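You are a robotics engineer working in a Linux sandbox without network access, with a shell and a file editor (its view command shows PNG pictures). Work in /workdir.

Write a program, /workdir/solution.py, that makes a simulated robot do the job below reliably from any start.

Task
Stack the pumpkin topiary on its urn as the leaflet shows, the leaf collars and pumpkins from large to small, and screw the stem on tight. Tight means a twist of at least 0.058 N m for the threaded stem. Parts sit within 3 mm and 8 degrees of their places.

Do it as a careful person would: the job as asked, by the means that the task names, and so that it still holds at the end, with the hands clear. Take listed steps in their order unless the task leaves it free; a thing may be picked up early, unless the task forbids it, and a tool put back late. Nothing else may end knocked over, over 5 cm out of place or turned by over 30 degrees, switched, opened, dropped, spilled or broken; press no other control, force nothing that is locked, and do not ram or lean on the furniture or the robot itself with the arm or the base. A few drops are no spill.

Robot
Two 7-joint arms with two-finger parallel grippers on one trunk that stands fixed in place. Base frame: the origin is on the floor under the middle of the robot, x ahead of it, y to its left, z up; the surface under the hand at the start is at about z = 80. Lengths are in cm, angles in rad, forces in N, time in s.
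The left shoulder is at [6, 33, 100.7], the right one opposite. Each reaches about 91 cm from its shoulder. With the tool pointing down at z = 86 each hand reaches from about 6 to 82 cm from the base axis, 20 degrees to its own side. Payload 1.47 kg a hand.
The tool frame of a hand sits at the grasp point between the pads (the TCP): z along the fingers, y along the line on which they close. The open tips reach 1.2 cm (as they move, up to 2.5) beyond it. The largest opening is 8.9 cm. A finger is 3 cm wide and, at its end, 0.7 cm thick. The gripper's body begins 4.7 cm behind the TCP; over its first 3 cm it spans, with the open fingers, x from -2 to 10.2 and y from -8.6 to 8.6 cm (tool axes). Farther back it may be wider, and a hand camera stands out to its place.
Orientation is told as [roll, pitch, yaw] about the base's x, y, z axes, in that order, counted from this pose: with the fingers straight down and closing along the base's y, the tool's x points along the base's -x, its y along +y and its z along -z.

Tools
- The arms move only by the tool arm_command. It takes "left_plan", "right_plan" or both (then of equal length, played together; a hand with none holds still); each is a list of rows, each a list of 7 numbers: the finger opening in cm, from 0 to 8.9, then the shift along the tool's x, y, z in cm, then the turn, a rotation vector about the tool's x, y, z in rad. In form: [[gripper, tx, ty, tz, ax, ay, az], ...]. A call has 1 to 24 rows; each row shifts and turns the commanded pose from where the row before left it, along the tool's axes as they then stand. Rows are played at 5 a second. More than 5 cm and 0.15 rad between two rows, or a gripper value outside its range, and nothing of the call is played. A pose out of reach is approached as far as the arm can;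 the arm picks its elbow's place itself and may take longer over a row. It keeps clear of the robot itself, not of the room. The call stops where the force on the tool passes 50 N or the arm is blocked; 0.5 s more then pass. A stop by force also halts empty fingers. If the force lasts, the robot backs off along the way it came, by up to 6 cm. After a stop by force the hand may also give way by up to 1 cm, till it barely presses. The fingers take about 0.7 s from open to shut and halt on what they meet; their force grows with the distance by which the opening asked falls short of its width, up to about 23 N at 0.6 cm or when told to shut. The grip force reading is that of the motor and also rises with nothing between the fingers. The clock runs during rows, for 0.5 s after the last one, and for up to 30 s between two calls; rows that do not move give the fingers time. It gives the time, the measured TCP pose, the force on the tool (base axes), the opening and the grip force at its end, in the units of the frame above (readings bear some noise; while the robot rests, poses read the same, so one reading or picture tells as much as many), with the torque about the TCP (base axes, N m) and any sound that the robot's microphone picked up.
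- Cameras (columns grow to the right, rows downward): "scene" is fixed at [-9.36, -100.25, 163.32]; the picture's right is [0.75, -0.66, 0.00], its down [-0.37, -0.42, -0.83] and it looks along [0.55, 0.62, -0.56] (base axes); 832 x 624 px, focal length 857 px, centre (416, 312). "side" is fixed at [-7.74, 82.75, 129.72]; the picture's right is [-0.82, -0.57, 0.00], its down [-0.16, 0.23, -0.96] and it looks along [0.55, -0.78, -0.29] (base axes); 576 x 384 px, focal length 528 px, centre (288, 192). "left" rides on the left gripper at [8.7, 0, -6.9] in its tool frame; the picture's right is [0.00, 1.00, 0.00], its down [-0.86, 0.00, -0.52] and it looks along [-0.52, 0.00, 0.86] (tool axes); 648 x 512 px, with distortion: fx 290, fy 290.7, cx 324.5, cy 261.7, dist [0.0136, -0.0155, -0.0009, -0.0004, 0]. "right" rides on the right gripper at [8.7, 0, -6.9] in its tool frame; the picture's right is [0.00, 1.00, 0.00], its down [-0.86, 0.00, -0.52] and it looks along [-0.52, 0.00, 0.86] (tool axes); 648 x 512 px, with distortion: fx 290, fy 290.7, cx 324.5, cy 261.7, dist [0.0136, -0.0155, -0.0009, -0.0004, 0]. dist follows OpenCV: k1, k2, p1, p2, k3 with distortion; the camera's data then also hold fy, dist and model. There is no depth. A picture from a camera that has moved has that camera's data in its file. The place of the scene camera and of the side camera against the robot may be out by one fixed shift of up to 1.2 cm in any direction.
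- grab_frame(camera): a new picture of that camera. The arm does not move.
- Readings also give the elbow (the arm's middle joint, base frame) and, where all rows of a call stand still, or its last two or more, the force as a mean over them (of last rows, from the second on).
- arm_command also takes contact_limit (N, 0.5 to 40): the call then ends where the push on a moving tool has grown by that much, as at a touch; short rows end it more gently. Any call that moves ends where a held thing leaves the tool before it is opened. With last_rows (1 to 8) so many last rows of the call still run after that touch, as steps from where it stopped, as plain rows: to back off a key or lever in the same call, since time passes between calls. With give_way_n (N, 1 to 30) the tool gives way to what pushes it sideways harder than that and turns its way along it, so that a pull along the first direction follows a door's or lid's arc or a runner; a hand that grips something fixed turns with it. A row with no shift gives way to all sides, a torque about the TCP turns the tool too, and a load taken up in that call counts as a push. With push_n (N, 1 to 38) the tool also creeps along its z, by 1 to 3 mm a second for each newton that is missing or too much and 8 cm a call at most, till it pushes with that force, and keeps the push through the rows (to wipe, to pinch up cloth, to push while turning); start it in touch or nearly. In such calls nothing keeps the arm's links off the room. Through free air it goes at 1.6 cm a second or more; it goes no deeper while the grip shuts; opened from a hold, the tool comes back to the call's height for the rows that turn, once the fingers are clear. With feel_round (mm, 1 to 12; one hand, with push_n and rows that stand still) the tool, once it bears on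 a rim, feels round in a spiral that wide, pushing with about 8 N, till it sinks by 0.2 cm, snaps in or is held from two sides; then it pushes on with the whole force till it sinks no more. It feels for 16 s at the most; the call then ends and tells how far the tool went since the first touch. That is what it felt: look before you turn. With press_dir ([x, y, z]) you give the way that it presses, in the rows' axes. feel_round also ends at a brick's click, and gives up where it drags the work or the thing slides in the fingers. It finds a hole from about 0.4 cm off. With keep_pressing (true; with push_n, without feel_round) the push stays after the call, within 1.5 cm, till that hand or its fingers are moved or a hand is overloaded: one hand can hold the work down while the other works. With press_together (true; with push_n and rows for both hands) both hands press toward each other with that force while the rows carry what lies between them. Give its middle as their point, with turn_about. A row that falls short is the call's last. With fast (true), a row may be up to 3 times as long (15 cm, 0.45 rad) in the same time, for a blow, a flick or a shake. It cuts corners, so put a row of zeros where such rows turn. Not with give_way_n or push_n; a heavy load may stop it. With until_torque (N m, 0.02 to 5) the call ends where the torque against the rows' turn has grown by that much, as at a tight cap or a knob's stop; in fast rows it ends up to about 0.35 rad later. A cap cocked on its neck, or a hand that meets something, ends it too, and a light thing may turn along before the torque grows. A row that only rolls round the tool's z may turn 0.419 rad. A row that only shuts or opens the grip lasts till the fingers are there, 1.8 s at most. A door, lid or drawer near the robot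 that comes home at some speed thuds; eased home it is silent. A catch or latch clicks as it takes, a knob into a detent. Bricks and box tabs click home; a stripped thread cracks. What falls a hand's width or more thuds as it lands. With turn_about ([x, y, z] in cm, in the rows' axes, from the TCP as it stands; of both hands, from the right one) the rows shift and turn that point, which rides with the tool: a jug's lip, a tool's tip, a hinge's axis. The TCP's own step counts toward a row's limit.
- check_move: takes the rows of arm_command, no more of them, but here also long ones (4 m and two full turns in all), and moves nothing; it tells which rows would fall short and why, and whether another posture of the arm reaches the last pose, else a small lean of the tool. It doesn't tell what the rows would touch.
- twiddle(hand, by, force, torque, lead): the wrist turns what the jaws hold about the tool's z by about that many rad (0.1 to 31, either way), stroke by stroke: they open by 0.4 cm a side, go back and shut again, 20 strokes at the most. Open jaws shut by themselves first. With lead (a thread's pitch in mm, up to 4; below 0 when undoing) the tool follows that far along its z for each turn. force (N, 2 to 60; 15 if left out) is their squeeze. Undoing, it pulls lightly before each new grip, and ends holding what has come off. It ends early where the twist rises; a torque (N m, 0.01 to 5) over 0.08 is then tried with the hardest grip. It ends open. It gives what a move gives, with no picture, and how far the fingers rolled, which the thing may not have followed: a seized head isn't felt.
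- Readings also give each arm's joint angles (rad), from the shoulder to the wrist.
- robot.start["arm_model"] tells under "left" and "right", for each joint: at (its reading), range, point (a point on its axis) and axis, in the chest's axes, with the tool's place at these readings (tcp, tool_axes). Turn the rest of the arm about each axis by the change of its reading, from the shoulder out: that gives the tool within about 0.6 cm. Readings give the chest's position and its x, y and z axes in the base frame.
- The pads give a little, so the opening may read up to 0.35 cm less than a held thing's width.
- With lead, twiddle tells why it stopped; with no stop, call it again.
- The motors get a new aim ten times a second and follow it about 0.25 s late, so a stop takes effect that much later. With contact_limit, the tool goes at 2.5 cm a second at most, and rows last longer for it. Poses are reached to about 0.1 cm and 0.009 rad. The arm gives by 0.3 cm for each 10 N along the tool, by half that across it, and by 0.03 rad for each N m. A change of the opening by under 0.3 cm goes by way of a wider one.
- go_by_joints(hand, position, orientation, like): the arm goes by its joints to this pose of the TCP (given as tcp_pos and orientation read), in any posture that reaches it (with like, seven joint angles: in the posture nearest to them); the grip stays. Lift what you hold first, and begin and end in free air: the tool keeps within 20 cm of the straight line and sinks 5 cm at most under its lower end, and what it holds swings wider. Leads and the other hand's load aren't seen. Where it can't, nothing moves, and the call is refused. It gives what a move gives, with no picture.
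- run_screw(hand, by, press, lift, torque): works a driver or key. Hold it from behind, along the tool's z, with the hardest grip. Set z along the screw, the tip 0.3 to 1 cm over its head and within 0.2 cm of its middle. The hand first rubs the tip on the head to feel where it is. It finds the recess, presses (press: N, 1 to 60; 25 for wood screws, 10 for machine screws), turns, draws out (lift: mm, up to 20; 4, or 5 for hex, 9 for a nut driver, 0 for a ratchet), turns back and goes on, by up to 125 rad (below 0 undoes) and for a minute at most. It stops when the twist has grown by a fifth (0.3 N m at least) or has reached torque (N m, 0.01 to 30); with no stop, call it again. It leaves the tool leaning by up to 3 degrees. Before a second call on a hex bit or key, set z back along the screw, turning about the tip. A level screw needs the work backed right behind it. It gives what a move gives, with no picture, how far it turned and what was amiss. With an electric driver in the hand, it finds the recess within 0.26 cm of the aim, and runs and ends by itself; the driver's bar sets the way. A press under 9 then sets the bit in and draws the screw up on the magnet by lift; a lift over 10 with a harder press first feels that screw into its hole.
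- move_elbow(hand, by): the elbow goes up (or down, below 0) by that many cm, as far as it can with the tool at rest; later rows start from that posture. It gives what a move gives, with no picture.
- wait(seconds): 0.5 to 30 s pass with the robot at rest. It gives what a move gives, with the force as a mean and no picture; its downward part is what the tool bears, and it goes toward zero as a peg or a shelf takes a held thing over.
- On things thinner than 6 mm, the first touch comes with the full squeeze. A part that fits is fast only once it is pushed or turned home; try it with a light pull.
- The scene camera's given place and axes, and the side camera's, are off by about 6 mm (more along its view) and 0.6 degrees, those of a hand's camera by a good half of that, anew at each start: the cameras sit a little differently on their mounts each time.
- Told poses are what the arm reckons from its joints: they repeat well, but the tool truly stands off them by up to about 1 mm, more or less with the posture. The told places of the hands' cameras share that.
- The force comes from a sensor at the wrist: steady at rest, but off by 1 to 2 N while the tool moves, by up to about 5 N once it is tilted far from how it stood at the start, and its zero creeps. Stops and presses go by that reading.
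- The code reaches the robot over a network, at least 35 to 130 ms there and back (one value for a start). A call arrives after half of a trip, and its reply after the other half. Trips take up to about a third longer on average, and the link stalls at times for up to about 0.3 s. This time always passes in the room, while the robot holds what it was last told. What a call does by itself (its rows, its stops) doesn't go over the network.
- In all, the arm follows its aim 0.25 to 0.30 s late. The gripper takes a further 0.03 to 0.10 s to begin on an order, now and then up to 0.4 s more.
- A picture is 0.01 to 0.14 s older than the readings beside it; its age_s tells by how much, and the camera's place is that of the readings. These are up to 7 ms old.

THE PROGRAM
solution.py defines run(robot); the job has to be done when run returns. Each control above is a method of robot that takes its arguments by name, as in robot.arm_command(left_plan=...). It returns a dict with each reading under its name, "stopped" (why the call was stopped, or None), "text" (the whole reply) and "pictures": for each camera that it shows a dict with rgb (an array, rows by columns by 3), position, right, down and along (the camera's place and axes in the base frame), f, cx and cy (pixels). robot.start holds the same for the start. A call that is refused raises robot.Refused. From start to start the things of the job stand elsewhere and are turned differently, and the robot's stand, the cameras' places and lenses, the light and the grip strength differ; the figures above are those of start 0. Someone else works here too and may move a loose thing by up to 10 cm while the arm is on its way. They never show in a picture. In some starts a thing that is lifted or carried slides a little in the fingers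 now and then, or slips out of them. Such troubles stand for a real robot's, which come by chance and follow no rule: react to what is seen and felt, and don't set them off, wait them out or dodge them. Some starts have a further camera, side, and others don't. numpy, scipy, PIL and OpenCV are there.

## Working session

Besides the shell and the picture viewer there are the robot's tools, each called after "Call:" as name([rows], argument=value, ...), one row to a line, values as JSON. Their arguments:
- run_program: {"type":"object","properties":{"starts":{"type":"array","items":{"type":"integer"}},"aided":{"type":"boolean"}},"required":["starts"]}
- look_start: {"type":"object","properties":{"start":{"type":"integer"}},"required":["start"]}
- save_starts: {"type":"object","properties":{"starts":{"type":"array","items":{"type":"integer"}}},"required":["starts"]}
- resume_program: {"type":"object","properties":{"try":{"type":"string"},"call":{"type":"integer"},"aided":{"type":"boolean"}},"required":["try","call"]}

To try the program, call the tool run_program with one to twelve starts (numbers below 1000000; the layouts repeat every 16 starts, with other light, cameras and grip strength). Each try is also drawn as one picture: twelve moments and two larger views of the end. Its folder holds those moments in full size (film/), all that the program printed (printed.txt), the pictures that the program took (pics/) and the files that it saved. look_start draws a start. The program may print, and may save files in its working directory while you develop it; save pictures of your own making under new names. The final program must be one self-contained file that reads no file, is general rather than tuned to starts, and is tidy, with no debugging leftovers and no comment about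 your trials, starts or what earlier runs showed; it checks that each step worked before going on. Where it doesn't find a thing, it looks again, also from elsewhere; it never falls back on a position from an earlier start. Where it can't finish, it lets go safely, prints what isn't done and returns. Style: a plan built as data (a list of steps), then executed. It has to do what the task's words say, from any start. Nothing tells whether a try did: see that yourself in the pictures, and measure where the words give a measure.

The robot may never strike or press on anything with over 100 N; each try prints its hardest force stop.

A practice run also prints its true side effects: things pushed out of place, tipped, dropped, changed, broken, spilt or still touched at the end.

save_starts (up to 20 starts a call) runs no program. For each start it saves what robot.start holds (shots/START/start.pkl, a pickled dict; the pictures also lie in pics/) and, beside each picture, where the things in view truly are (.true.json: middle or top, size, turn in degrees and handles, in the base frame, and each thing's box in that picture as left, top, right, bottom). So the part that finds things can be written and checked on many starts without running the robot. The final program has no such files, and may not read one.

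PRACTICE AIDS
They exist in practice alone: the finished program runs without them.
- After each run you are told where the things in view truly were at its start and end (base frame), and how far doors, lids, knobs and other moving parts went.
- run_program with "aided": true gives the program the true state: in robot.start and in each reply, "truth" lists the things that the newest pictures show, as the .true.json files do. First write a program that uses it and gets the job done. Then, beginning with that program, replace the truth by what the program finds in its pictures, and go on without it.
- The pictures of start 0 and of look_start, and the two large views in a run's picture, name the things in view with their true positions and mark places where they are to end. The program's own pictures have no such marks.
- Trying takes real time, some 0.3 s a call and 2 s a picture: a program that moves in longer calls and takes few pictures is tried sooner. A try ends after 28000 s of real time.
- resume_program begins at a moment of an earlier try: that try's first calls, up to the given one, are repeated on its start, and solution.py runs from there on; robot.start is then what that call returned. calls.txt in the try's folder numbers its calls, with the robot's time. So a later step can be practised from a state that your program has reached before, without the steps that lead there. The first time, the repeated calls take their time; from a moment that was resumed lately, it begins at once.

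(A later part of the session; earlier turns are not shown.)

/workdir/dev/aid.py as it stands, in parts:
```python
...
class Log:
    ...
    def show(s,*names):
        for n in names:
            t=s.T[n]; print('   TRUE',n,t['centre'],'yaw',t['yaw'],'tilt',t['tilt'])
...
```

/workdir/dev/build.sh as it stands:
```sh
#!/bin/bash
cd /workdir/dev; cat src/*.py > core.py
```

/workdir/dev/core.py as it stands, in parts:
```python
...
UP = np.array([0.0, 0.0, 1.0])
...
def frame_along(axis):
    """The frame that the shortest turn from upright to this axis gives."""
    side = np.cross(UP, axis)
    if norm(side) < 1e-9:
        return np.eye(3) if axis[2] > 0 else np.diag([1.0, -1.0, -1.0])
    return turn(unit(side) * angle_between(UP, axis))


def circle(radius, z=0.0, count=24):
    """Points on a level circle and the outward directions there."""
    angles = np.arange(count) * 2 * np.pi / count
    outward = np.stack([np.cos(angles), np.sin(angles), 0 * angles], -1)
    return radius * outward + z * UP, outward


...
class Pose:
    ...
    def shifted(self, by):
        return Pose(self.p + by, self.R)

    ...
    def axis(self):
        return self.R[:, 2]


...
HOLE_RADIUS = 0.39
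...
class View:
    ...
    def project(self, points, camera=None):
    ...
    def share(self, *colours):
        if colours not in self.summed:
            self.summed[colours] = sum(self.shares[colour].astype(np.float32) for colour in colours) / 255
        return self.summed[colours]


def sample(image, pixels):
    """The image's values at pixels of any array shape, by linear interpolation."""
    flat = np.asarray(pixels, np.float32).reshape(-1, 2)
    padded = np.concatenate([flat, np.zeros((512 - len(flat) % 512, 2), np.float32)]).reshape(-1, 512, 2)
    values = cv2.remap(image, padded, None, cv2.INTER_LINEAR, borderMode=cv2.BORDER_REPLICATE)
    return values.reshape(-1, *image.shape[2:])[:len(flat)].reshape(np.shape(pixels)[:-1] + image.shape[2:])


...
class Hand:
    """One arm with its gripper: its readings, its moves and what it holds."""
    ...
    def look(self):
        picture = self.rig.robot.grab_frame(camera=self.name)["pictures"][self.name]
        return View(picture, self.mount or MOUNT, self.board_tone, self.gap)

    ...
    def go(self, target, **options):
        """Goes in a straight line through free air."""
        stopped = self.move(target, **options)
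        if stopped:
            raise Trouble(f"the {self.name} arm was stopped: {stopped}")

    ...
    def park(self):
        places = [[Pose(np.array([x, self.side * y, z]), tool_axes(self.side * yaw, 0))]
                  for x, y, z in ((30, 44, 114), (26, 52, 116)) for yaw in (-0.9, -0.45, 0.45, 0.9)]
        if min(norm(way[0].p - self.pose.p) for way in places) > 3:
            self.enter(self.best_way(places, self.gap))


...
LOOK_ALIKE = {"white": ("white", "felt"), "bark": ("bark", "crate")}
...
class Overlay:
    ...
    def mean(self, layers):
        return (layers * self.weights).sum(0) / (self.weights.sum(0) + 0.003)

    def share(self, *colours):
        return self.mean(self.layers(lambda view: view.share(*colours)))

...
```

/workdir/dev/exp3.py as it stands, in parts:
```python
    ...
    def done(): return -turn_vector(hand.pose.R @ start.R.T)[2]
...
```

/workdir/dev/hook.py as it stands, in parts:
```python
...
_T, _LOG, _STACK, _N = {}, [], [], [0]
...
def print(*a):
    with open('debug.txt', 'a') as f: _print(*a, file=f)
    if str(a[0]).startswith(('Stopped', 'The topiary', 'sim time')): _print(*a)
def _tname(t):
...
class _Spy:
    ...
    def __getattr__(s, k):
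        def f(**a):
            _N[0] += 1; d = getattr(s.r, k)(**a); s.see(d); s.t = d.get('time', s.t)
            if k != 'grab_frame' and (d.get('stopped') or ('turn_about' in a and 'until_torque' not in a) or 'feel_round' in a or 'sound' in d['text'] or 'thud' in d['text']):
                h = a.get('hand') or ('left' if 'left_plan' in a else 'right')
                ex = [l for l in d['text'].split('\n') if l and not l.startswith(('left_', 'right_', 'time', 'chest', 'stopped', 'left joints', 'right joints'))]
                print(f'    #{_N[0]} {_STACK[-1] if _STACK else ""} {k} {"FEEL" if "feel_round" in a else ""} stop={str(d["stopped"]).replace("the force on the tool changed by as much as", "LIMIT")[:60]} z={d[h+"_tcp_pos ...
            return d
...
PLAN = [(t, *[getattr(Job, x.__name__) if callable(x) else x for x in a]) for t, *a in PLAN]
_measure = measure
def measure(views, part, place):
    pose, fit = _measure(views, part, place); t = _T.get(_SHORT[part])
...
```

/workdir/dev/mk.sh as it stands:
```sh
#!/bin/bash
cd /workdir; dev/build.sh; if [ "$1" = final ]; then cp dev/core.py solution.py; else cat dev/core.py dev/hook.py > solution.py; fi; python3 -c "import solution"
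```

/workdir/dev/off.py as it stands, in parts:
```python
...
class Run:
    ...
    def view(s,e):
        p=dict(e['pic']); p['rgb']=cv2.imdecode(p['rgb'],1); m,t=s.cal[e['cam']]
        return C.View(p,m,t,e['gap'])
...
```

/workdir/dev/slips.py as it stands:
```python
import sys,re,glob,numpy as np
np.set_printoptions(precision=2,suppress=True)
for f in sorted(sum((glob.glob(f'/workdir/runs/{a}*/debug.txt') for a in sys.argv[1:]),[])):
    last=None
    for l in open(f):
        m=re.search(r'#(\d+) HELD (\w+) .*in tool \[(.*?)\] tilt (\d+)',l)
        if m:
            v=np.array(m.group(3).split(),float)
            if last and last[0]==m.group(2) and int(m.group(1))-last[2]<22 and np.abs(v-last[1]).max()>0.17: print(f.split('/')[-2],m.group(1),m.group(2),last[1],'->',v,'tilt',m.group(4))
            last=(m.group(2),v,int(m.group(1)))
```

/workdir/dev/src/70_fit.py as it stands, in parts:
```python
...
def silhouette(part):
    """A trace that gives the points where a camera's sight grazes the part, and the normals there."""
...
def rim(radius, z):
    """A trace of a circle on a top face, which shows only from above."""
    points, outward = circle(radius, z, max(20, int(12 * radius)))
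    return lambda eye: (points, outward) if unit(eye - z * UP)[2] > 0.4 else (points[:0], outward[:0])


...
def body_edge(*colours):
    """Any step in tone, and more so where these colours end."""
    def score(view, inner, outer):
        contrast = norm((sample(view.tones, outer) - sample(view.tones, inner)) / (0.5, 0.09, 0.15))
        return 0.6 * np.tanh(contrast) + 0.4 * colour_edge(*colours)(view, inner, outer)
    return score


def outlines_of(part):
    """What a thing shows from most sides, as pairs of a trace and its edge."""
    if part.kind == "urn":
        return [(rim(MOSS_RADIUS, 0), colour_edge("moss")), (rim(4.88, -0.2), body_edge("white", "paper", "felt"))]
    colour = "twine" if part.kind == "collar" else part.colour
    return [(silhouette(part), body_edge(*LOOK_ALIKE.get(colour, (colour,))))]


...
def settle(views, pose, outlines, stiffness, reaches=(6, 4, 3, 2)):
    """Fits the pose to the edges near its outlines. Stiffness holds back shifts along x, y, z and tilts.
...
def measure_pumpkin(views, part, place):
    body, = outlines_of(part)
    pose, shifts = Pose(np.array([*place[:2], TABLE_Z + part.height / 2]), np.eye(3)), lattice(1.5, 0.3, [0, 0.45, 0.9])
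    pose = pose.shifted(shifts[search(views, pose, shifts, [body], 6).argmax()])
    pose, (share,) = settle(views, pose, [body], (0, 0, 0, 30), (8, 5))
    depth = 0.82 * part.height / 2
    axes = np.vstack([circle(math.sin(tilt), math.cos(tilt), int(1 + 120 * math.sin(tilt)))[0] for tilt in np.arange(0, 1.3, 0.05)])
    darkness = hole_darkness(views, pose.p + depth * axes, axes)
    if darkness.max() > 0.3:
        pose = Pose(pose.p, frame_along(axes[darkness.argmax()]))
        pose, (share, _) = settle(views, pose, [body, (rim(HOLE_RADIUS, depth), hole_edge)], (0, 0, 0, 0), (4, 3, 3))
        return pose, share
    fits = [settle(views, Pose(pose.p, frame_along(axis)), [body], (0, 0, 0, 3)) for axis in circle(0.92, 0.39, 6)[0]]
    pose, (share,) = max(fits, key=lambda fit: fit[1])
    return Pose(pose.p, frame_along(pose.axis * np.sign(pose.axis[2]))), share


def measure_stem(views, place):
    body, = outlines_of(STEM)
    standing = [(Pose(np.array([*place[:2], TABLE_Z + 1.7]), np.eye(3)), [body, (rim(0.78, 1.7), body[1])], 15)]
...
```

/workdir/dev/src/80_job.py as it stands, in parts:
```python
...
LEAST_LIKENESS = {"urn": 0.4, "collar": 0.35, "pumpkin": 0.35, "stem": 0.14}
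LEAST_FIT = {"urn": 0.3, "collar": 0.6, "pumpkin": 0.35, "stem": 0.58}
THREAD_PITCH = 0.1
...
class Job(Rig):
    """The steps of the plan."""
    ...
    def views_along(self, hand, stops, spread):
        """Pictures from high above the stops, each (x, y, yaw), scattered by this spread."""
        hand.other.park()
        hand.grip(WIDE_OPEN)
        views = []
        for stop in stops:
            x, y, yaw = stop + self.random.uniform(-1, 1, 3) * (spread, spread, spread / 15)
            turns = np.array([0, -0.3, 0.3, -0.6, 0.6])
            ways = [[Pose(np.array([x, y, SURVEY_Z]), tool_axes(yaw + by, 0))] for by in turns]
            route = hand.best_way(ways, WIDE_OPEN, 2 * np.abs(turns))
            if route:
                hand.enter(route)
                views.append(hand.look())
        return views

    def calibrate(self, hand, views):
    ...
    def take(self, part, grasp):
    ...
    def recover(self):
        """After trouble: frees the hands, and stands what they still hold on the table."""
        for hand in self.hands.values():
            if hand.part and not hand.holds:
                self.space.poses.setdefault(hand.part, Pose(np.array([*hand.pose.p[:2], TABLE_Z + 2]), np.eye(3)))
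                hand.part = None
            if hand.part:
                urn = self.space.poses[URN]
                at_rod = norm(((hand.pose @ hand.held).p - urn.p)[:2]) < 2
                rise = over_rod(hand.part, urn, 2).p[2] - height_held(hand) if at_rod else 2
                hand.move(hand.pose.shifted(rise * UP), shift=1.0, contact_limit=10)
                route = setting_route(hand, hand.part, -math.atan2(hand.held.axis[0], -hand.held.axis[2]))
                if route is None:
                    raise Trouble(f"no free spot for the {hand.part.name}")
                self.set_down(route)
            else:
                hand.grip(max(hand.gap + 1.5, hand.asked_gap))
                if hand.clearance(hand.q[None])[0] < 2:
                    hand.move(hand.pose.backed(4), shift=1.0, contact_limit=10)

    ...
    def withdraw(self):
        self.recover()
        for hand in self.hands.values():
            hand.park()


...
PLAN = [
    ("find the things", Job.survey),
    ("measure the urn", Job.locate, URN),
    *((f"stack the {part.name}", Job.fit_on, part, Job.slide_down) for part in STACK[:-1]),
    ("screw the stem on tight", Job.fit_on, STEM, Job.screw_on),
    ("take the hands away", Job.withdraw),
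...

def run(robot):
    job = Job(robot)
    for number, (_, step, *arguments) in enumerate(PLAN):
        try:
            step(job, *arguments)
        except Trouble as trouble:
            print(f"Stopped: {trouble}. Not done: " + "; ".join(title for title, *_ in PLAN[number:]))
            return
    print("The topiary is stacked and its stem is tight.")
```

```bash
cd /workdir; python3 - <<'E'
p='dev/src/70_fit.py'; s=open(p).read()
s=s.replace('''        pose, (share, _) = settle(views, pose, [body, (rim(HOLE_RADIUS, depth), hole_edge)], (0, 0, 0, 0), (4, 3, 3))
        return pose, share
    fits = [settle(views, Pose(pose.p, frame_along(axis)), [body], (0, 0, 0, 3)) for axis in circle(0.92, 0.39, 6)[0]]
    pose, (share,) = max(fits, key=lambda fit: fit[1])
    return Pose(pose.p, frame_along(pose.axis * np.sign(pose.axis[2]))), share
''','''        pose, (share, _) = settle(views, pose, [body, (rim(HOLE_RADIUS, depth), hole_edge)], (0, 0, 0, 0), (4, 3, 3))
    else:
        fits = [settle(views, Pose(pose.p, frame_along(axis)), [body], (0, 0, 0, 3)) for axis in circle(0.92, 0.39, 6)[0]]
        pose, (share,) = max(fits, key=lambda fit: fit[1])
        pose = Pose(pose.p, frame_along(pose.axis * np.sign(pose.axis[2])))
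    inside = pose.p + circle(0.55 * part.radius, count=12)[0]
    filling = np.mean([sample(view.share(*colours_of(part)), view.project(inside)) for view in views])
    return pose, share * min(1, 2.5 * filling)
''')
s=s.replace('''    colour = "twine" if part.kind == "collar" else part.colour
    return [(silhouette(part), body_edge(*LOOK_ALIKE.get(colour, (colour,))))]
''','''    return [(silhouette(part), body_edge(*colours_of(part)))]
''')
s=s.replace('''def outlines_of(part):''','''def colours_of(part):
    """The colours that the gripped body of a part may show."""
    return ("twine",) if part.kind == "collar" else LOOK_ALIKE.get(part.colour, (part.colour,))


def outlines_of(part):''')
open(p,'w').write(s)
p='dev/src/80_job.py'; s=open(p).read()
s=s.replace('''        hand.look()
        hand.go(at.shifted(UP), shift=0.5)
''','''        hand.go(at.shifted(1.6 * UP), shift=0.12)  # slowly, so that a fabric leaf under the part stays behind
''')
s=s.replace('"pumpkin": 0.35, "stem": 0.58}','"pumpkin": 0.4, "stem": 0.58}')
s=s[:s.index("def run(robot):")]+'''def run(robot):
    job = Job(robot)
    for number, (_, step, *arguments) in enumerate(PLAN):
        try:
            step(job, *arguments)
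        except Exception as trouble:
            print(f"Stopped: {trouble}. Not done: " + "; ".join(title for title, *_ in PLAN[number:]))
            job.give_up()
            return
    print("The topiary is stacked and its stem is tight.")
'''
s=s.replace('''        for hand in self.hands.values():
            hand.park()
''','''        for hand in self.hands.values():
            hand.park()

    def give_up(self):
        """Puts down what the hands hold and takes them away, as far as that can be done."""
        try:
            self.withdraw()
        except Trouble as trouble:
            print(f"The hands could not be taken away: {trouble}")
''')
open(p,'w').write(s)
p='dev/hook.py'; s=open(p).read()
s=s.replace("_measure = measure\n",'''_take = Job.take
def _take2(s, part, grasp):
    _take(s, part, grasp)
    if _T: grasp.take.hand.look()
Job.take = _take2
_swing = Hand.swing
def _swing2(s, angle, twist, press=0):
    r = _swing(s, angle, twist, press); _N.append(0)
    if _T and (r or press or len(_N) > 35 or len(_N) == 2):
        s.rig.robot.grab_frame(camera='scene'); u, t = _T['urn'], _T['stem']
        print(f"    #{_N[0]} swing {len(_N) - 1} {np.degrees(angle):.0f} {twist} {r and r[8:17]} z {s.pose.p[2]:.2f} gap {s.gap} urn {u['centre'][:2]} y{u['yaw']:.0f} stem z {t['centre'][2]} rel {(u['yaw'] - t['yaw']) % 360:.0f}")
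    return r
Hand.swing = _swing2
_measure = measure
''')
s=s.replace("(d.get('stopped') or ('turn_about' in a and 'until_torque' not in a) or","((d.get('stopped') and not (_T and 'turn_about' in a)) or")
s=s.replace("if str(a[0]).startswith(('Stopped',","if str(a[0]).startswith(('Trouble', 'The hands', 'Stopped',")
open(p,'w').write(s)
E
dev/mk.sh
```

```text
(no output)
```

Call:
run_program(starts=[60,48,54,56,57,59], aided=true)

```text
start 60: the program ran to its end; ended at 1012 s after 580 calls; force stops 0; side effects: none; picture: runs/029_start60/film.png
truly, at the start (base frame, cm): topiary urn middle [67.5, 1.9, 91.5], turned 79.0 degrees; leaf collar middle [71.2, -40.2, 81.3], turned -81.0 degrees; large topiary pumpkin middle [54.3, 27.8, 83.1], turned -178.0 degrees; leaf collar middle [49.1, -20.6, 81.1], turned -9.0 degrees; middle-sized topiary pumpkin middle [49.8, -2.1, 81.9], turned -38.0 degrees; leaf collar middle [51.6, -39.9, 81.4], turned -55.0 degrees; small topiary pumpkin middle [60.2, 14.3, 82.5], turned -157.0 degrees; threaded stem middle [58.1, -7.1, 81.7], turned 145.0 degrees; topiary pumpkin board middle [61.1, 22.6, 80.4], turned -96.0 degrees; mini pumpkin middle [63.0, 44.5, 83.6], turned -5.0 degrees; wooden crate middle [60.0, 51.0, 85.5], turned 0.0 degrees; tall foam gourd middle [62.0, 51.7, 87.5], turned -76.0 degrees
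truly, at the end (base frame, cm): topiary urn middle [67.5, 1.9, 91.5], turned 78.0 degrees; leaf collar middle [67.5, 2.0, 86.8], turned -54.0 degrees; large topiary pumpkin middle [67.5, 1.9, 89.8], turned 151.0 degrees; leaf collar middle [67.5, 2.0, 92.8], turned -164.0 degrees; middle-sized topiary pumpkin middle [67.4, 2.0, 95.5], turned -69.0 degrees; leaf collar middle [67.4, 1.9, 98.2], turned -31.0 degrees; small topiary pumpkin middle [67.4, 2.0, 100.6], turned -162.0 degrees; threaded stem middle [67.5, 1.9, 103.9], turned 145.0 degrees; wooden crate middle [60.0, 51.0, 85.5], turned 0.0 degrees; tall foam gourd middle [62.0, 51.7, 87.5], turned -76.0 degrees
truly, parts that move: lantern door turns from 0 (shut) to 120 (open) degrees: 0 at the start, 0 to 0 on the way, 0 at the end; middle bench drawer slides from 0 (shut) to 360 (open) mm: 0 at the start, 0 to 0 on the way, 0 at the end; left bench drawer slides from 0 (shut) to 360 (open) mm: 0 at the start, 0 to 0 on the way, 0 at the end; right bench drawer slides from 0 (shut) to 360 (open) mm: 0 at the start, 0 to 0 on the way, 0 at the end
The topiary is stacked and its stem is tight.
sim time 1012.4 calls 580 pics 89 cpu 48

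start 48: the program ran to its end; ended at 959 s after 545 calls; force stops 0; side effects: none; picture: runs/029_start48/film.png
truly, at the start (base frame, cm): topiary urn middle [65.2, -15.4, 91.5], turned -13.0 degrees; leaf collar middle [73.6, -47.1, 81.5], turned -179.0 degrees; large topiary pumpkin middle [49.2, -12.4, 82.2], turned -58.0 degrees; leaf collar middle [46.5, -28.4, 81.0], turned -119.0 degrees; middle-sized topiary pumpkin middle [65.9, 1.8, 82.8], turned 168.0 degrees; leaf collar middle [54.0, -47.7, 81.7], turned 73.0 degrees; small topiary pumpkin middle [50.2, 13.9, 82.5], turned 78.0 degrees; threaded stem middle [46.2, -4.4, 81.7], turned 113.0 degrees; topiary collar board middle [61.0, -35.9, 80.4], turned -90.0 degrees; mini pumpkin middle [51.7, 33.0, 83.6], turned 118.0 degrees; topiary pumpkin board middle [58.4, 10.9, 80.4], turned -88.0 degrees; middle bench drawer middle [40.7, -14.0, 66.9], slid to 0.0 (shut 0.0, open 36.0); mini pumpkin middle [58.0, 34.5, 83.6], turned -5.0 degrees; wooden crate middle [55.0, 41.0, 85.5], turned 0.0 degrees; tall foam gourd middle [57.0, 41.7, 87.5], turned -76.0 degrees
truly, at the end (base frame, cm): topiary urn middle [65.2, -15.4, 91.5], turned -14.0 degrees; leaf collar middle [65.2, -15.4, 86.8], turned -129.0 degrees; large topiary pumpkin middle [65.2, -15.3, 89.8], turned -59.0 degrees; leaf collar middle [65.2, -15.4, 92.8], turned -164.0 degrees; middle-sized topiary pumpkin middle [65.2, -15.3, 95.5], turned 152.0 degrees; leaf collar middle [65.2, -15.3, 98.2], turned 116.0 degrees; small topiary pumpkin middle [65.3, -15.4, 100.6], turned 47.0 degrees; threaded stem middle [65.2, -15.4, 103.9], turned 129.0 degrees; tall foam gourd middle [57.0, 41.7, 87.5], turned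 -76.0 degrees; wooden crate middle [55.0, 41.0, 85.5], turned 0.0 degrees; mini pumpkin middle [51.7, 33.0, 83.6], turned 118.0 degrees; fabric maple leaf middle [51.5, -56.3, 80.0], its own corners [[55.6, -54.9, 80.0], [47.8, -53.9, 80.0], [46.9, -58.3, 80.0], [55.4, -59.4, 80.0]], 100% lying open; mini pumpkin middle [58.0, 34.5, 83.6], turned -5.0 degrees
truly, parts that move: middle bench drawer slides from 0 (shut) to 360 (open) mm: 0 at the start, 0 to 0 on the way, 0 at the end; lantern door turns from 0 (shut) to 120 (open) degrees: 0 at the start, 0 to 0 on the way, 0 at the end; right bench drawer slides from 0 (shut) to 360 (open) mm: 0 at the start, 0 to 0 on the way, 0 at the end
The topiary is stacked and its stem is tight.
sim time 958.5 calls 545 pics 84 cpu 47

start 54: the program ran to its end; ended at 967 s after 544 calls; force stops 0; side effects: none; picture: runs/029_start54/film.png
truly, at the start (base frame, cm): topiary urn middle [65.8, -14.0, 91.5], turned -89.0 degrees; leaf collar middle [63.2, -52.0, 81.5], turned 49.0 degrees; large topiary pumpkin middle [54.8, -21.0, 82.2], turned -50.0 degrees; leaf collar middle [61.8, -35.8, 81.7], turned -22.0 degrees; middle-sized topiary pumpkin middle [58.3, 10.6, 82.8], turned 12.0 degrees; leaf collar middle [46.8, -53.6, 81.1], turned -143.0 degrees; small topiary pumpkin middle [45.2, -6.4, 81.6], turned -41.0 degrees; threaded stem middle [51.2, -38.9, 82.6], turned 169.0 degrees; mini pumpkin middle [51.7, 28.0, 83.6], turned 118.0 degrees; topiary pumpkin board middle [59.2, 4.2, 80.4], turned -101.0 degrees; mini pumpkin middle [58.0, 29.5, 83.6], turned -5.0 degrees; wooden crate middle [55.0, 36.0, 85.5], turned 0.0 degrees; tall foam gourd middle [57.0, 36.7, 87.5], turned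 -76.0 degrees
truly, at the end (base frame, cm): topiary urn middle [65.8, -14.0, 91.5], turned -90.0 degrees; leaf collar middle [65.8, -14.0, 86.8], turned 87.0 degrees; large topiary pumpkin middle [65.8, -14.0, 89.8], turned -36.0 degrees; leaf collar middle [65.8, -13.9, 92.8], turned -8.0 degrees; middle-sized topiary pumpkin middle [65.9, -13.9, 95.5], turned -20.0 degrees; leaf collar middle [65.9, -14.0, 98.2], turned -73.0 degrees; small topiary pumpkin middle [65.9, -14.0, 100.6], turned -164.0 degrees; threaded stem middle [65.8, -14.0, 103.9], turned -178.0 degrees; tall foam gourd middle [57.0, 36.7, 87.5], turned -76.0 degrees; wooden crate middle [55.0, 36.0, 85.5], turned 0.0 degrees; mini pumpkin middle [51.7, 28.0, 83.6], turned 118.0 degrees; mini pumpkin middle [58.0, 29.5, 83.6], turned -5.0 degrees
truly, parts that move: lantern door turns from 0 (shut) to 120 (open) degrees: 0 at the start, 0 to 0 on the way, 0 at the end; middle bench drawer slides from 0 (shut) to 360 (open) mm: 0 at the start, 0 to 0 on the way, 0 at the end
The topiary is stacked and its stem is tight.
sim time 966.9 calls 544 pics 84 cpu 46

start 56: the program ran to its end; ended at 998 s after 562 calls; force stops 0; side effects: none; picture: runs/029_start56/film.png
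truly, at the start (base frame, cm): topiary urn middle [63.9, -10.7, 91.5], turned -96.0 degrees; leaf collar middle [76.9, -36.4, 81.2], turned -123.0 degrees; large topiary pumpkin middle [51.0, -6.9, 82.2], turned 40.0 degrees; leaf collar middle [50.9, 4.0, 80.8], turned -6.0 degrees; middle-sized topiary pumpkin middle [72.7, 5.4, 82.8], turned -58.0 degrees; leaf collar middle [59.5, -30.9, 81.7], turned 106.0 degrees; small topiary pumpkin middle [65.5, 9.8, 82.5], turned -138.0 degrees; threaded stem middle [61.9, -44.4, 81.7], turned 179.0 degrees; fabric maple leaf middle [55.9, -70.8, 80.0], its own corners [[60.2, -70.9, 80.0], [53.3, -67.2, 80.0], [50.9, -71.0, 80.0], [58.5, -75.0, 80.0]], 100% lying open; fabric maple leaf middle [56.5, -51.3, 80.0], its own corners [[60.6, -49.9, 80.0], [52.8, -48.9, 80.0], [51.9, -53.3, 80.0], [60.4, -54.4, 80.0]], 100% lying open; fabric maple leaf middle [63.2, -60.1, 80.0], its own corners [[63.4, -64.5, 80.0], [66.6, -57.2, 80.0], [62.6, -55.1, 80.0], [59.2, -63.0, 80.0]], 100% lying open; topiary pumpkin board middle [65.2, 15.2, 80.4], turned -96.0 degrees; mini pumpkin middle [56.7, 38.0, 83.6], turned 118.0 degrees
truly, at the end (base frame, cm): topiary urn middle [63.6, -11.3, 91.5], turned 80.0 degrees; leaf collar middle [63.6, -11.3, 86.8], turned -172.0 degrees; large topiary pumpkin middle [63.7, -11.3, 89.8], turned -174.0 degrees; leaf collar middle [63.6, -11.4, 92.8], turned 154.0 degrees; middle-sized topiary pumpkin middle [63.6, -11.3, 95.5], turned 101.0 degrees; leaf collar middle [63.6, -11.3, 98.2], turned -86.0 degrees; small topiary pumpkin middle [63.6, -11.3, 100.6], turned 37.0 degrees; threaded stem middle [63.6, -11.3, 103.9], turned 26.0 degrees; mini pumpkin middle [56.7, 38.0, 83.6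], turned 118.0 degrees; wooden crate middle [60.0, 46.0, 85.5], turned 0.0 degrees; tall foam gourd middle [62.0, 46.7, 87.5], turned -76.0 degrees
truly, parts that move: lantern door turns from 0 (shut) to 120 (open) degrees: 0 at the start, 0 to 0 on the way, 0 at the end
Trouble with the small leaf collar: the right arm was stopped: stopped (right hand): the held thing left the tool; the commanded pose is now the measured one
The topiary is stacked and its stem is tight.
sim time 997.5 calls 562 pics 87 cpu 48

start 57: the program ran to its end; ended at 1037 s after 583 calls; force stops 0; side effects: none; picture: runs/029_start57/film.png
truly, at the start (base frame, cm): topiary urn middle [60.3, -21.8, 91.5], turned -88.0 degrees; leaf collar middle [56.1, -58.2, 81.2], turned 132.0 degrees; large topiary pumpkin middle [49.0, 10.1, 82.7], turned -6.0 degrees; leaf collar middle [47.5, -14.0, 80.8], turned 84.0 degrees; middle-sized topiary pumpkin middle [60.5, 3.0, 82.8], turned -101.0 degrees; leaf collar middle [44.8, -33.2, 81.4], turned 60.0 degrees; small topiary pumpkin middle [45.8, -22.9, 81.6], turned -115.0 degrees; threaded stem middle [69.0, -18.3, 81.7], turned -60.0 degrees; mini pumpkin middle [51.7, 23.0, 83.6], turned 118.0 degrees; topiary pumpkin board middle [59.7, 0.1, 80.4], turned -93.0 degrees; mini pumpkin middle [58.0, 24.5, 83.6], turned -5.0 degrees; wooden crate middle [55.0, 31.0, 85.5], turned 0.0 degrees; tall foam gourd middle [57.0, 31.7, 87.5], turned -76.0 degrees; topiary collar board middle [55.4, -43.8, 80.4], turned -102.0 degrees
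truly, at the end (base frame, cm): topiary urn middle [60.2, -21.8, 91.5], turned -88.0 degrees; leaf collar middle [60.1, -21.9, 86.8], turned -155.0 degrees; large topiary pumpkin middle [60.1, -21.8, 89.8], turned -45.0 degrees; leaf collar middle [60.2, -21.8, 92.8], turned 173.0 degrees; middle-sized topiary pumpkin middle [60.1, -21.8, 95.5], turned -132.0 degrees; leaf collar middle [60.1, -21.9, 98.2], turned -122.0 degrees; small topiary pumpkin middle [60.1, -21.9, 100.6], turned -117.0 degrees; threaded stem middle [60.2, -21.8, 103.9], turned -3.0 degrees; tall foam gourd middle [57.0, 31.7, 87.5], turned -76.0 degrees; wooden crate middle [55.0, 31.0, 85.5], turned 0.0 degrees; topiary collar board middle [55.4, -43.8, 80.4], turned -102.0 degrees; mini pumpkin middle [51.7, 23.0, 83.6], turned 118.0 degrees
truly, parts that move: lantern door turns from 0 (shut) to 120 (open) degrees: 0 at the start, 0 to 0 on the way, 0 at the end; middle bench drawer slides from 0 (shut) to 360 (open) mm: 0 at the start, 0 to 0 on the way, 0 at the end; right bench drawer slides from 0 (shut) to 360 (open) mm: 0 at the start, 0 to 0 on the way, 0 at the end; left bench drawer slides from 0 (shut) to 360 (open) mm: 0 at the start, 0 to 0 on the way, 0 at the end
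Trouble with the large pumpkin: the large pumpkin is no longer there
The topiary is stacked and its stem is tight.
sim time 1037.3 calls 583 pics 96 cpu 56

start 59: the program ran to its end; ended at 1039 s after 597 calls; force stops 0; side effects: none; picture: runs/029_start59/film.png
truly, at the start (base frame, cm): topiary urn middle [63.0, -13.1, 91.5], turned -137.0 degrees; leaf collar middle [66.2, -54.1, 81.2], turned 53.0 degrees; large topiary pumpkin middle [49.2, 14.2, 82.4], turned 53.0 degrees; leaf collar middle [71.2, -34.4, 81.7], turned 84.0 degrees; middle-sized topiary pumpkin middle [51.3, -6.9, 81.9], turned -85.0 degrees; leaf collar middle [50.0, -20.1, 80.8], turned 57.0 degrees; small topiary pumpkin middle [62.0, -23.9, 81.6], turned 91.0 degrees; threaded stem middle [61.9, -44.7, 82.6], turned -70.0 degrees; topiary pumpkin board middle [61.9, 8.4, 80.4], turned -88.0 degrees; mini pumpkin middle [56.7, 28.0, 83.6], turned 118.0 degrees; fabric maple leaf middle [56.5, -61.3, 80.0], its own corners [[60.6, -59.9, 80.0], [52.8, -58.9, 80.0], [51.9, -63.3, 80.0], [60.4, -64.4, 80.0]], 100% lying open
truly, at the end (base frame, cm): topiary urn middle [63.0, -13.1, 91.5], turned -138.0 degrees; leaf collar middle [63.0, -13.2, 86.8], turned 86.0 degrees; large topiary pumpkin middle [63.1, -13.1, 89.8], turned -165.0 degrees; leaf collar middle [63.1, -13.1, 92.8], turned 99.0 degrees; middle-sized topiary pumpkin middle [63.0, -13.1, 95.5], turned -73.0 degrees; leaf collar middle [63.1, -13.1, 98.2], turned 72.0 degrees; small topiary pumpkin middle [63.1, -13.1, 100.6], turned 89.0 degrees; threaded stem middle [63.0, -13.1, 103.9], turned -44.0 degrees; wooden crate middle [60.0, 36.0, 85.5], turned 0.0 degrees; tall foam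 gourd middle [62.0, 36.7, 87.5], turned -76.0 degrees; mini pumpkin middle [56.7, 28.0, 83.6], turned 118.0 degrees
truly, parts that move: lantern door turns from 0 (shut) to 120 (open) degrees: 0 at the start, 0 to 0 on the way, 0 at the end; middle bench drawer slides from 0 (shut) to 360 (open) mm: 0 at the start, 0 to 0 on the way, 0 at the end; left bench drawer slides from 0 (shut) to 360 (open) mm: 0 at the start, 0 to 0 on the way, 0 at the end
Trouble with the large pumpkin: the right arm was stopped: stopped (right hand): the held thing left the tool; the commanded pose is now the measured one
The topiary is stacked and its stem is tight.
sim time 1038.9 calls 597 pics 95 cpu 54
```

```bash
cd /workdir; for s in 60 48 54 56 57 59; do echo "-- $s $(grep -A400 '== stem' runs/029_start$s/debug.txt | grep threading_grasp | tail -1 | cut -c18-40)"; grep "swing" runs/029_start$s/debug.txt | cut -c10-120; done; python3 dev/slips.py 029; grep -B3 -A9 "^Trouble" runs/029_start5[69]/debug.txt | cut -d- -f2- | cut -c1-200
```

```text
-- 60  right lean 0.5 cost 2.
swing 1 60 0.1 None z 106.20 gap 1.55 urn [67.4, 1.9] y79 stem z 104.5 rel 337
swing 35 60 0.1 None z 105.66 gap 1.55 urn [67.5, 1.9] y78 stem z 103.9 rel 213
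swing 36 60 0.1 None z 105.61 gap 1.55 urn [67.5, 1.9] y78 stem z 103.9 rel 273
swing 37 60 0.1 in row 4  z 105.61 gap 1.55 urn [67.5, 1.9] y78 stem z 103.9 rel 284
swing 38 49 0.14 in row 5  z 105.62 gap 1.55 urn [67.5, 1.9] y78 stem z 103.9 rel 292
swing 39 41 0.14 in row 5  z 105.61 gap 1.55 urn [67.5, 1.9] y78 stem z 103.9 rel 294
-- 48  right lean 0.0 cost 1.
swing 1 60 0.1 None z 106.40 gap 1.56 urn [65.2, -15.4] y-13 stem z 104.5 rel 260
swing 35 60 0.1 None z 105.82 gap 1.56 urn [65.2, -15.4] y-14 stem z 103.9 rel 137
swing 36 60 0.1 None z 105.88 gap 1.56 urn [65.2, -15.4] y-14 stem z 103.9 rel 197
swing 37 60 0.1 in row 4  z 105.86 gap 1.56 urn [65.2, -15.4] y-14 stem z 103.9 rel 207
swing 38 50 0.14 in row 6  z 105.85 gap 1.56 urn [65.2, -15.4] y-14 stem z 103.9 rel 216
swing 39 40 0.14 in row 4  z 105.85 gap 1.56 urn [65.2, -15.4] y-14 stem z 103.9 rel 217
-- 54  right lean 0.3 cost 1.
swing 1 60 0.1 None z 106.61 gap 1.57 urn [65.8, -14.0] y-89 stem z 104.5 rel 133
swing 35 60 0.1 None z 106.04 gap 1.57 urn [65.8, -14.0] y-90 stem z 103.9 rel 13
swing 36 60 0.1 None z 106.05 gap 1.57 urn [65.8, -14.0] y-90 stem z 103.9 rel 72
swing 37 60 0.1 in row 3  z 106.03 gap 1.57 urn [65.8, -14.0] y-90 stem z 103.9 rel 80
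swing 38 53 0.14 in row 5  z 106.02 gap 1.57 urn [65.8, -14.0] y-90 stem z 103.9 rel 86
swing 39 47 0.14 in row 4  z 106.02 gap 1.57 urn [65.8, -14.0] y-90 stem z 103.9 rel 88
-- 56  right lean 0.0 cost 1.
swing 1 60 0.1 None z 106.45 gap 1.56 urn [63.8, -10.7] y-96 stem z 104.5 rel 100
swing 35 60 0.1 None z 105.86 gap 1.56 urn [63.8, -10.7] y-97 stem z 103.9 rel 339
swing 36 60 0.1 None z 105.84 gap 1.56 urn [63.9, -10.6] y-98 stem z 103.9 rel 38
swing 37 60 0.1 None z 105.88 gap 1.56 urn [63.8, -10.3] y-148 stem z 103.9 rel 47
swing 38 60 0.1 None z 105.85 gap 1.56 urn [64.4, -10.2] y157 stem z 103.9 rel 51
swing 39 60 0.1 in row 8  z 105.91 gap 1.56 urn [63.4, -10.8] y122 stem z 104.0 rel 52
swing 40 23 0.14 None z 105.97 gap 1.56 urn [63.9, -11.2] y101 stem z 103.9 rel 53
swing 41 60 0.1 in row 7  z 105.58 gap 1.6 urn [63.7, -11.3] y80 stem z 103.9 rel 51
swing 42 38 0.14 in row 5  z 105.64 gap 1.6 urn [63.6, -11.3] y80 stem z 103.9 rel 54
swing 43 35 0.14 in row 4  z 105.64 gap 1.6 urn [63.6, -11.3] y80 stem z 103.9 rel 54
-- 57  right lean 0.3 cost 3.
swing 1 60 0.1 None z 106.73 gap 1.56 urn [60.2, -21.8] y-88 stem z 104.5 rel 317
swing 35 60 0.1 None z 106.19 gap 1.56 urn [60.2, -21.8] y-88 stem z 103.9 rel 197
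swing 36 60 0.1 None z 106.16 gap 1.56 urn [60.2, -21.8] y-88 stem z 103.9 rel 257
swing 37 60 0.1 in row 4  z 106.16 gap 1.56 urn [60.2, -21.8] y-88 stem z 103.9 rel 265
swing 38 51 0.14 in row 5  z 106.15 gap 1.56 urn [60.2, -21.8] y-88 stem z 103.9 rel 272
swing 39 44 0.14 in row 5  z 106.15 gap 1.56 urn [60.2, -21.8] y-88 stem z 103.9 rel 275
-- 59  right lean 0.0 cost 1.
swing 1 60 0.1 None z 106.25 gap 1.59 urn [63.0, -13.2] y-137 stem z 104.5 rel 305
swing 35 60 0.1 None z 105.76 gap 1.57 urn [63.1, -13.1] y-138 stem z 103.9 rel 179
swing 36 60 0.1 None z 105.63 gap 1.57 urn [63.0, -13.1] y-138 stem z 103.9 rel 239
swing 37 60 0.1 in row 4  z 105.66 gap 1.57 urn [63.0, -13.1] y-138 stem z 103.9 rel 253
swing 38 46 0.14 in row 7  z 105.67 gap 1.57 urn [63.0, -13.1] y-138 stem z 103.9 rel 265
swing 39 31 0.14 in row 5  z 105.68 gap 1.57 urn [63.0, -13.1] y-138 stem z 103.9 rel 266
029_start57 231 cM [-0.01  0.11 -0.03] -> [-0.2   0.07  0.09] tilt 1
029_start57 407 stem [-0.15  0.14  0.17] -> [-0.17 -0.07  0.04] tilt 1
029_start59 304 pM [ 0.2 -0.  -0.1] -> [ 0.05  0.07 -0.32] tilt 7
    #255 HELD cS true-thought [0.12 0.06 0.14] in tool [-0.18 -0.04 -0.05] tilt 0 gap 2.57; urn true-thought [0.03 0.02]
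    #257 approach_rod go_by_joints  stop=None z=112.55 F=[ 0.5  0.7 -0.3] Tz=0.03 gap=0.0 ['heard: thud']
    #258 approach_rod go_by_joints  stop=stopped (right hand): the held thing left the tool; the comm z=112.68 F=[-0.1  0.4 -0.2] Tz=0.01 gap=0.0 []
runs/029_start56/debug.txt:Trouble with the small leaf collar: the right arm was stopped: stopped (right hand): the held thing left the tool; the commanded pose is now the measured one
  #268 measured cS [ 57.73 -17.77  80.63] tilt 21 fit 0.01 | err [ 3.33  4.83 -1.07] tilt 0
  #274 measured cS [ 54.47 -22.67  81.63] tilt 1 fit 0.90 | err [ 0.07 -0.07 -0.07] tilt 0
  threading_grasp right lean 0.55 cost 2.1+1.8 to [ 63.65 -11.1  100.7 ] 1.4s
    #280 shows take cS True 0.87/0.51 true off 0.1
    #286 HELD cS true-thought [-0.    0.    0.07] in tool [-0.04  0.   -0.06] tilt 0 gap 2.61; urn true-thought [0.03 0.02]
    #290 HELD cS true-thought [0.04 0.04 0.11] in tool [-0.1  -0.01 -0.06] tilt 1 gap 2.61; urn true-thought [0.03 0.02]
    #290 shows approach_rod urn True 0.49/0.30 true off 0.0
    #295 slide_down arm_command  stop=stopped in row 5 (right hand): LIMIT was asked; the commande z=100.65 F=[0.4 0.4 0.1] Tz=0.02 gap=2.61 []
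  #307 measured urn [ 63.88 -10.72  86.  ] tilt 0 fit 0.56 | err [-0.02 -0.02 -5.5 ] tilt 0
-
    #128 shows take pL True 0.88/0.34 true off 0.1
    #134 HELD pL true-thought [ 0.08  0.04 -0.08] in tool [-0.08  0.01  0.09] tilt 8 gap 5.81; urn true-thought [-0.02 -0.02]
    #137 set_down go_by_joints  stop=stopped (right hand): the held thing left the tool; the comm z=110.97 F=[ 0.1 -0.2 -0.1] Tz=0.0 gap=0.0 ['heard: thud']
runs/029_start59/debug.txt:Trouble with the large pumpkin: the right arm was stopped: stopped (right hand): the held thing left the tool; the commanded pose is now the measured one
  #147 measured pL [ 37.07 -37.39  82.41] tilt 66 fit 0.00 | err [ 10.87 -22.09   0.21] tilt 180
  #203 measured pL [ 26.11 -15.33  82.33] tilt 2 fit 0.61 | err [-0.09 -0.03  0.13] tilt 180
  threading_grasp right lean 0.66 cost 3.3+3.4 to [ 62.81 -13.08  90.68] 1.1s
    #209 shows take pL True 0.89/0.51 true off 0.2
    #215 HELD pL true-thought [ 0.11 -0.01 -0.05] in tool [-0.02  0.09  0.08] tilt 179 gap 5.81; urn true-thought [-0.02 -0.02]
    #220 HELD pL true-thought [ 0.14  0.09 -0.05] in tool [-0.05  0.13  0.11] tilt 179 gap 5.81; urn true-thought [-0.02 -0.02]
    #220 shows approach_rod urn True 0.56/0.26 true off 0.0
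    #223 thread arm_command  stop=stopped in row 8 (right hand): LIMIT was asked; the commande z=105.86 F=[-1.3 -1.3 -1. ] Tz=0.11 gap=5.81 []
    #224 thread arm_command FEEL stop=None z=98.42 F=[-0.5 -0.8 -0.5] Tz=0.08 gap=5.81 ['the right tool went since the first touch: [-0.06, -0.03, -5.99]']
```

```bash
cd /workdir && wc -l dev/src/*.py && ls runs | tail -20
```

```text
  116 dev/src/10_geom.py
   31 dev/src/15_parts.py
  120 dev/src/20_arm.py
   81 dev/src/30_space.py
   88 dev/src/35_view.py
  240 dev/src/40_hand.py
   51 dev/src/50_calib.py
   58 dev/src/55_colour.py
  100 dev/src/60_survey.py
  211 dev/src/70_fit.py
  145 dev/src/75_grip.py
  350 dev/src/80_job.py
 1591 total
018_start39
018_start42
018_start44
018_start46
019_start44
020_start44
021_start44
022_start44
023_start44
024_start44
025_start44
026_start44
027_start44
028_start44
029_start48
029_start54
029_start56
029_start57
029_start59
029_start60
```

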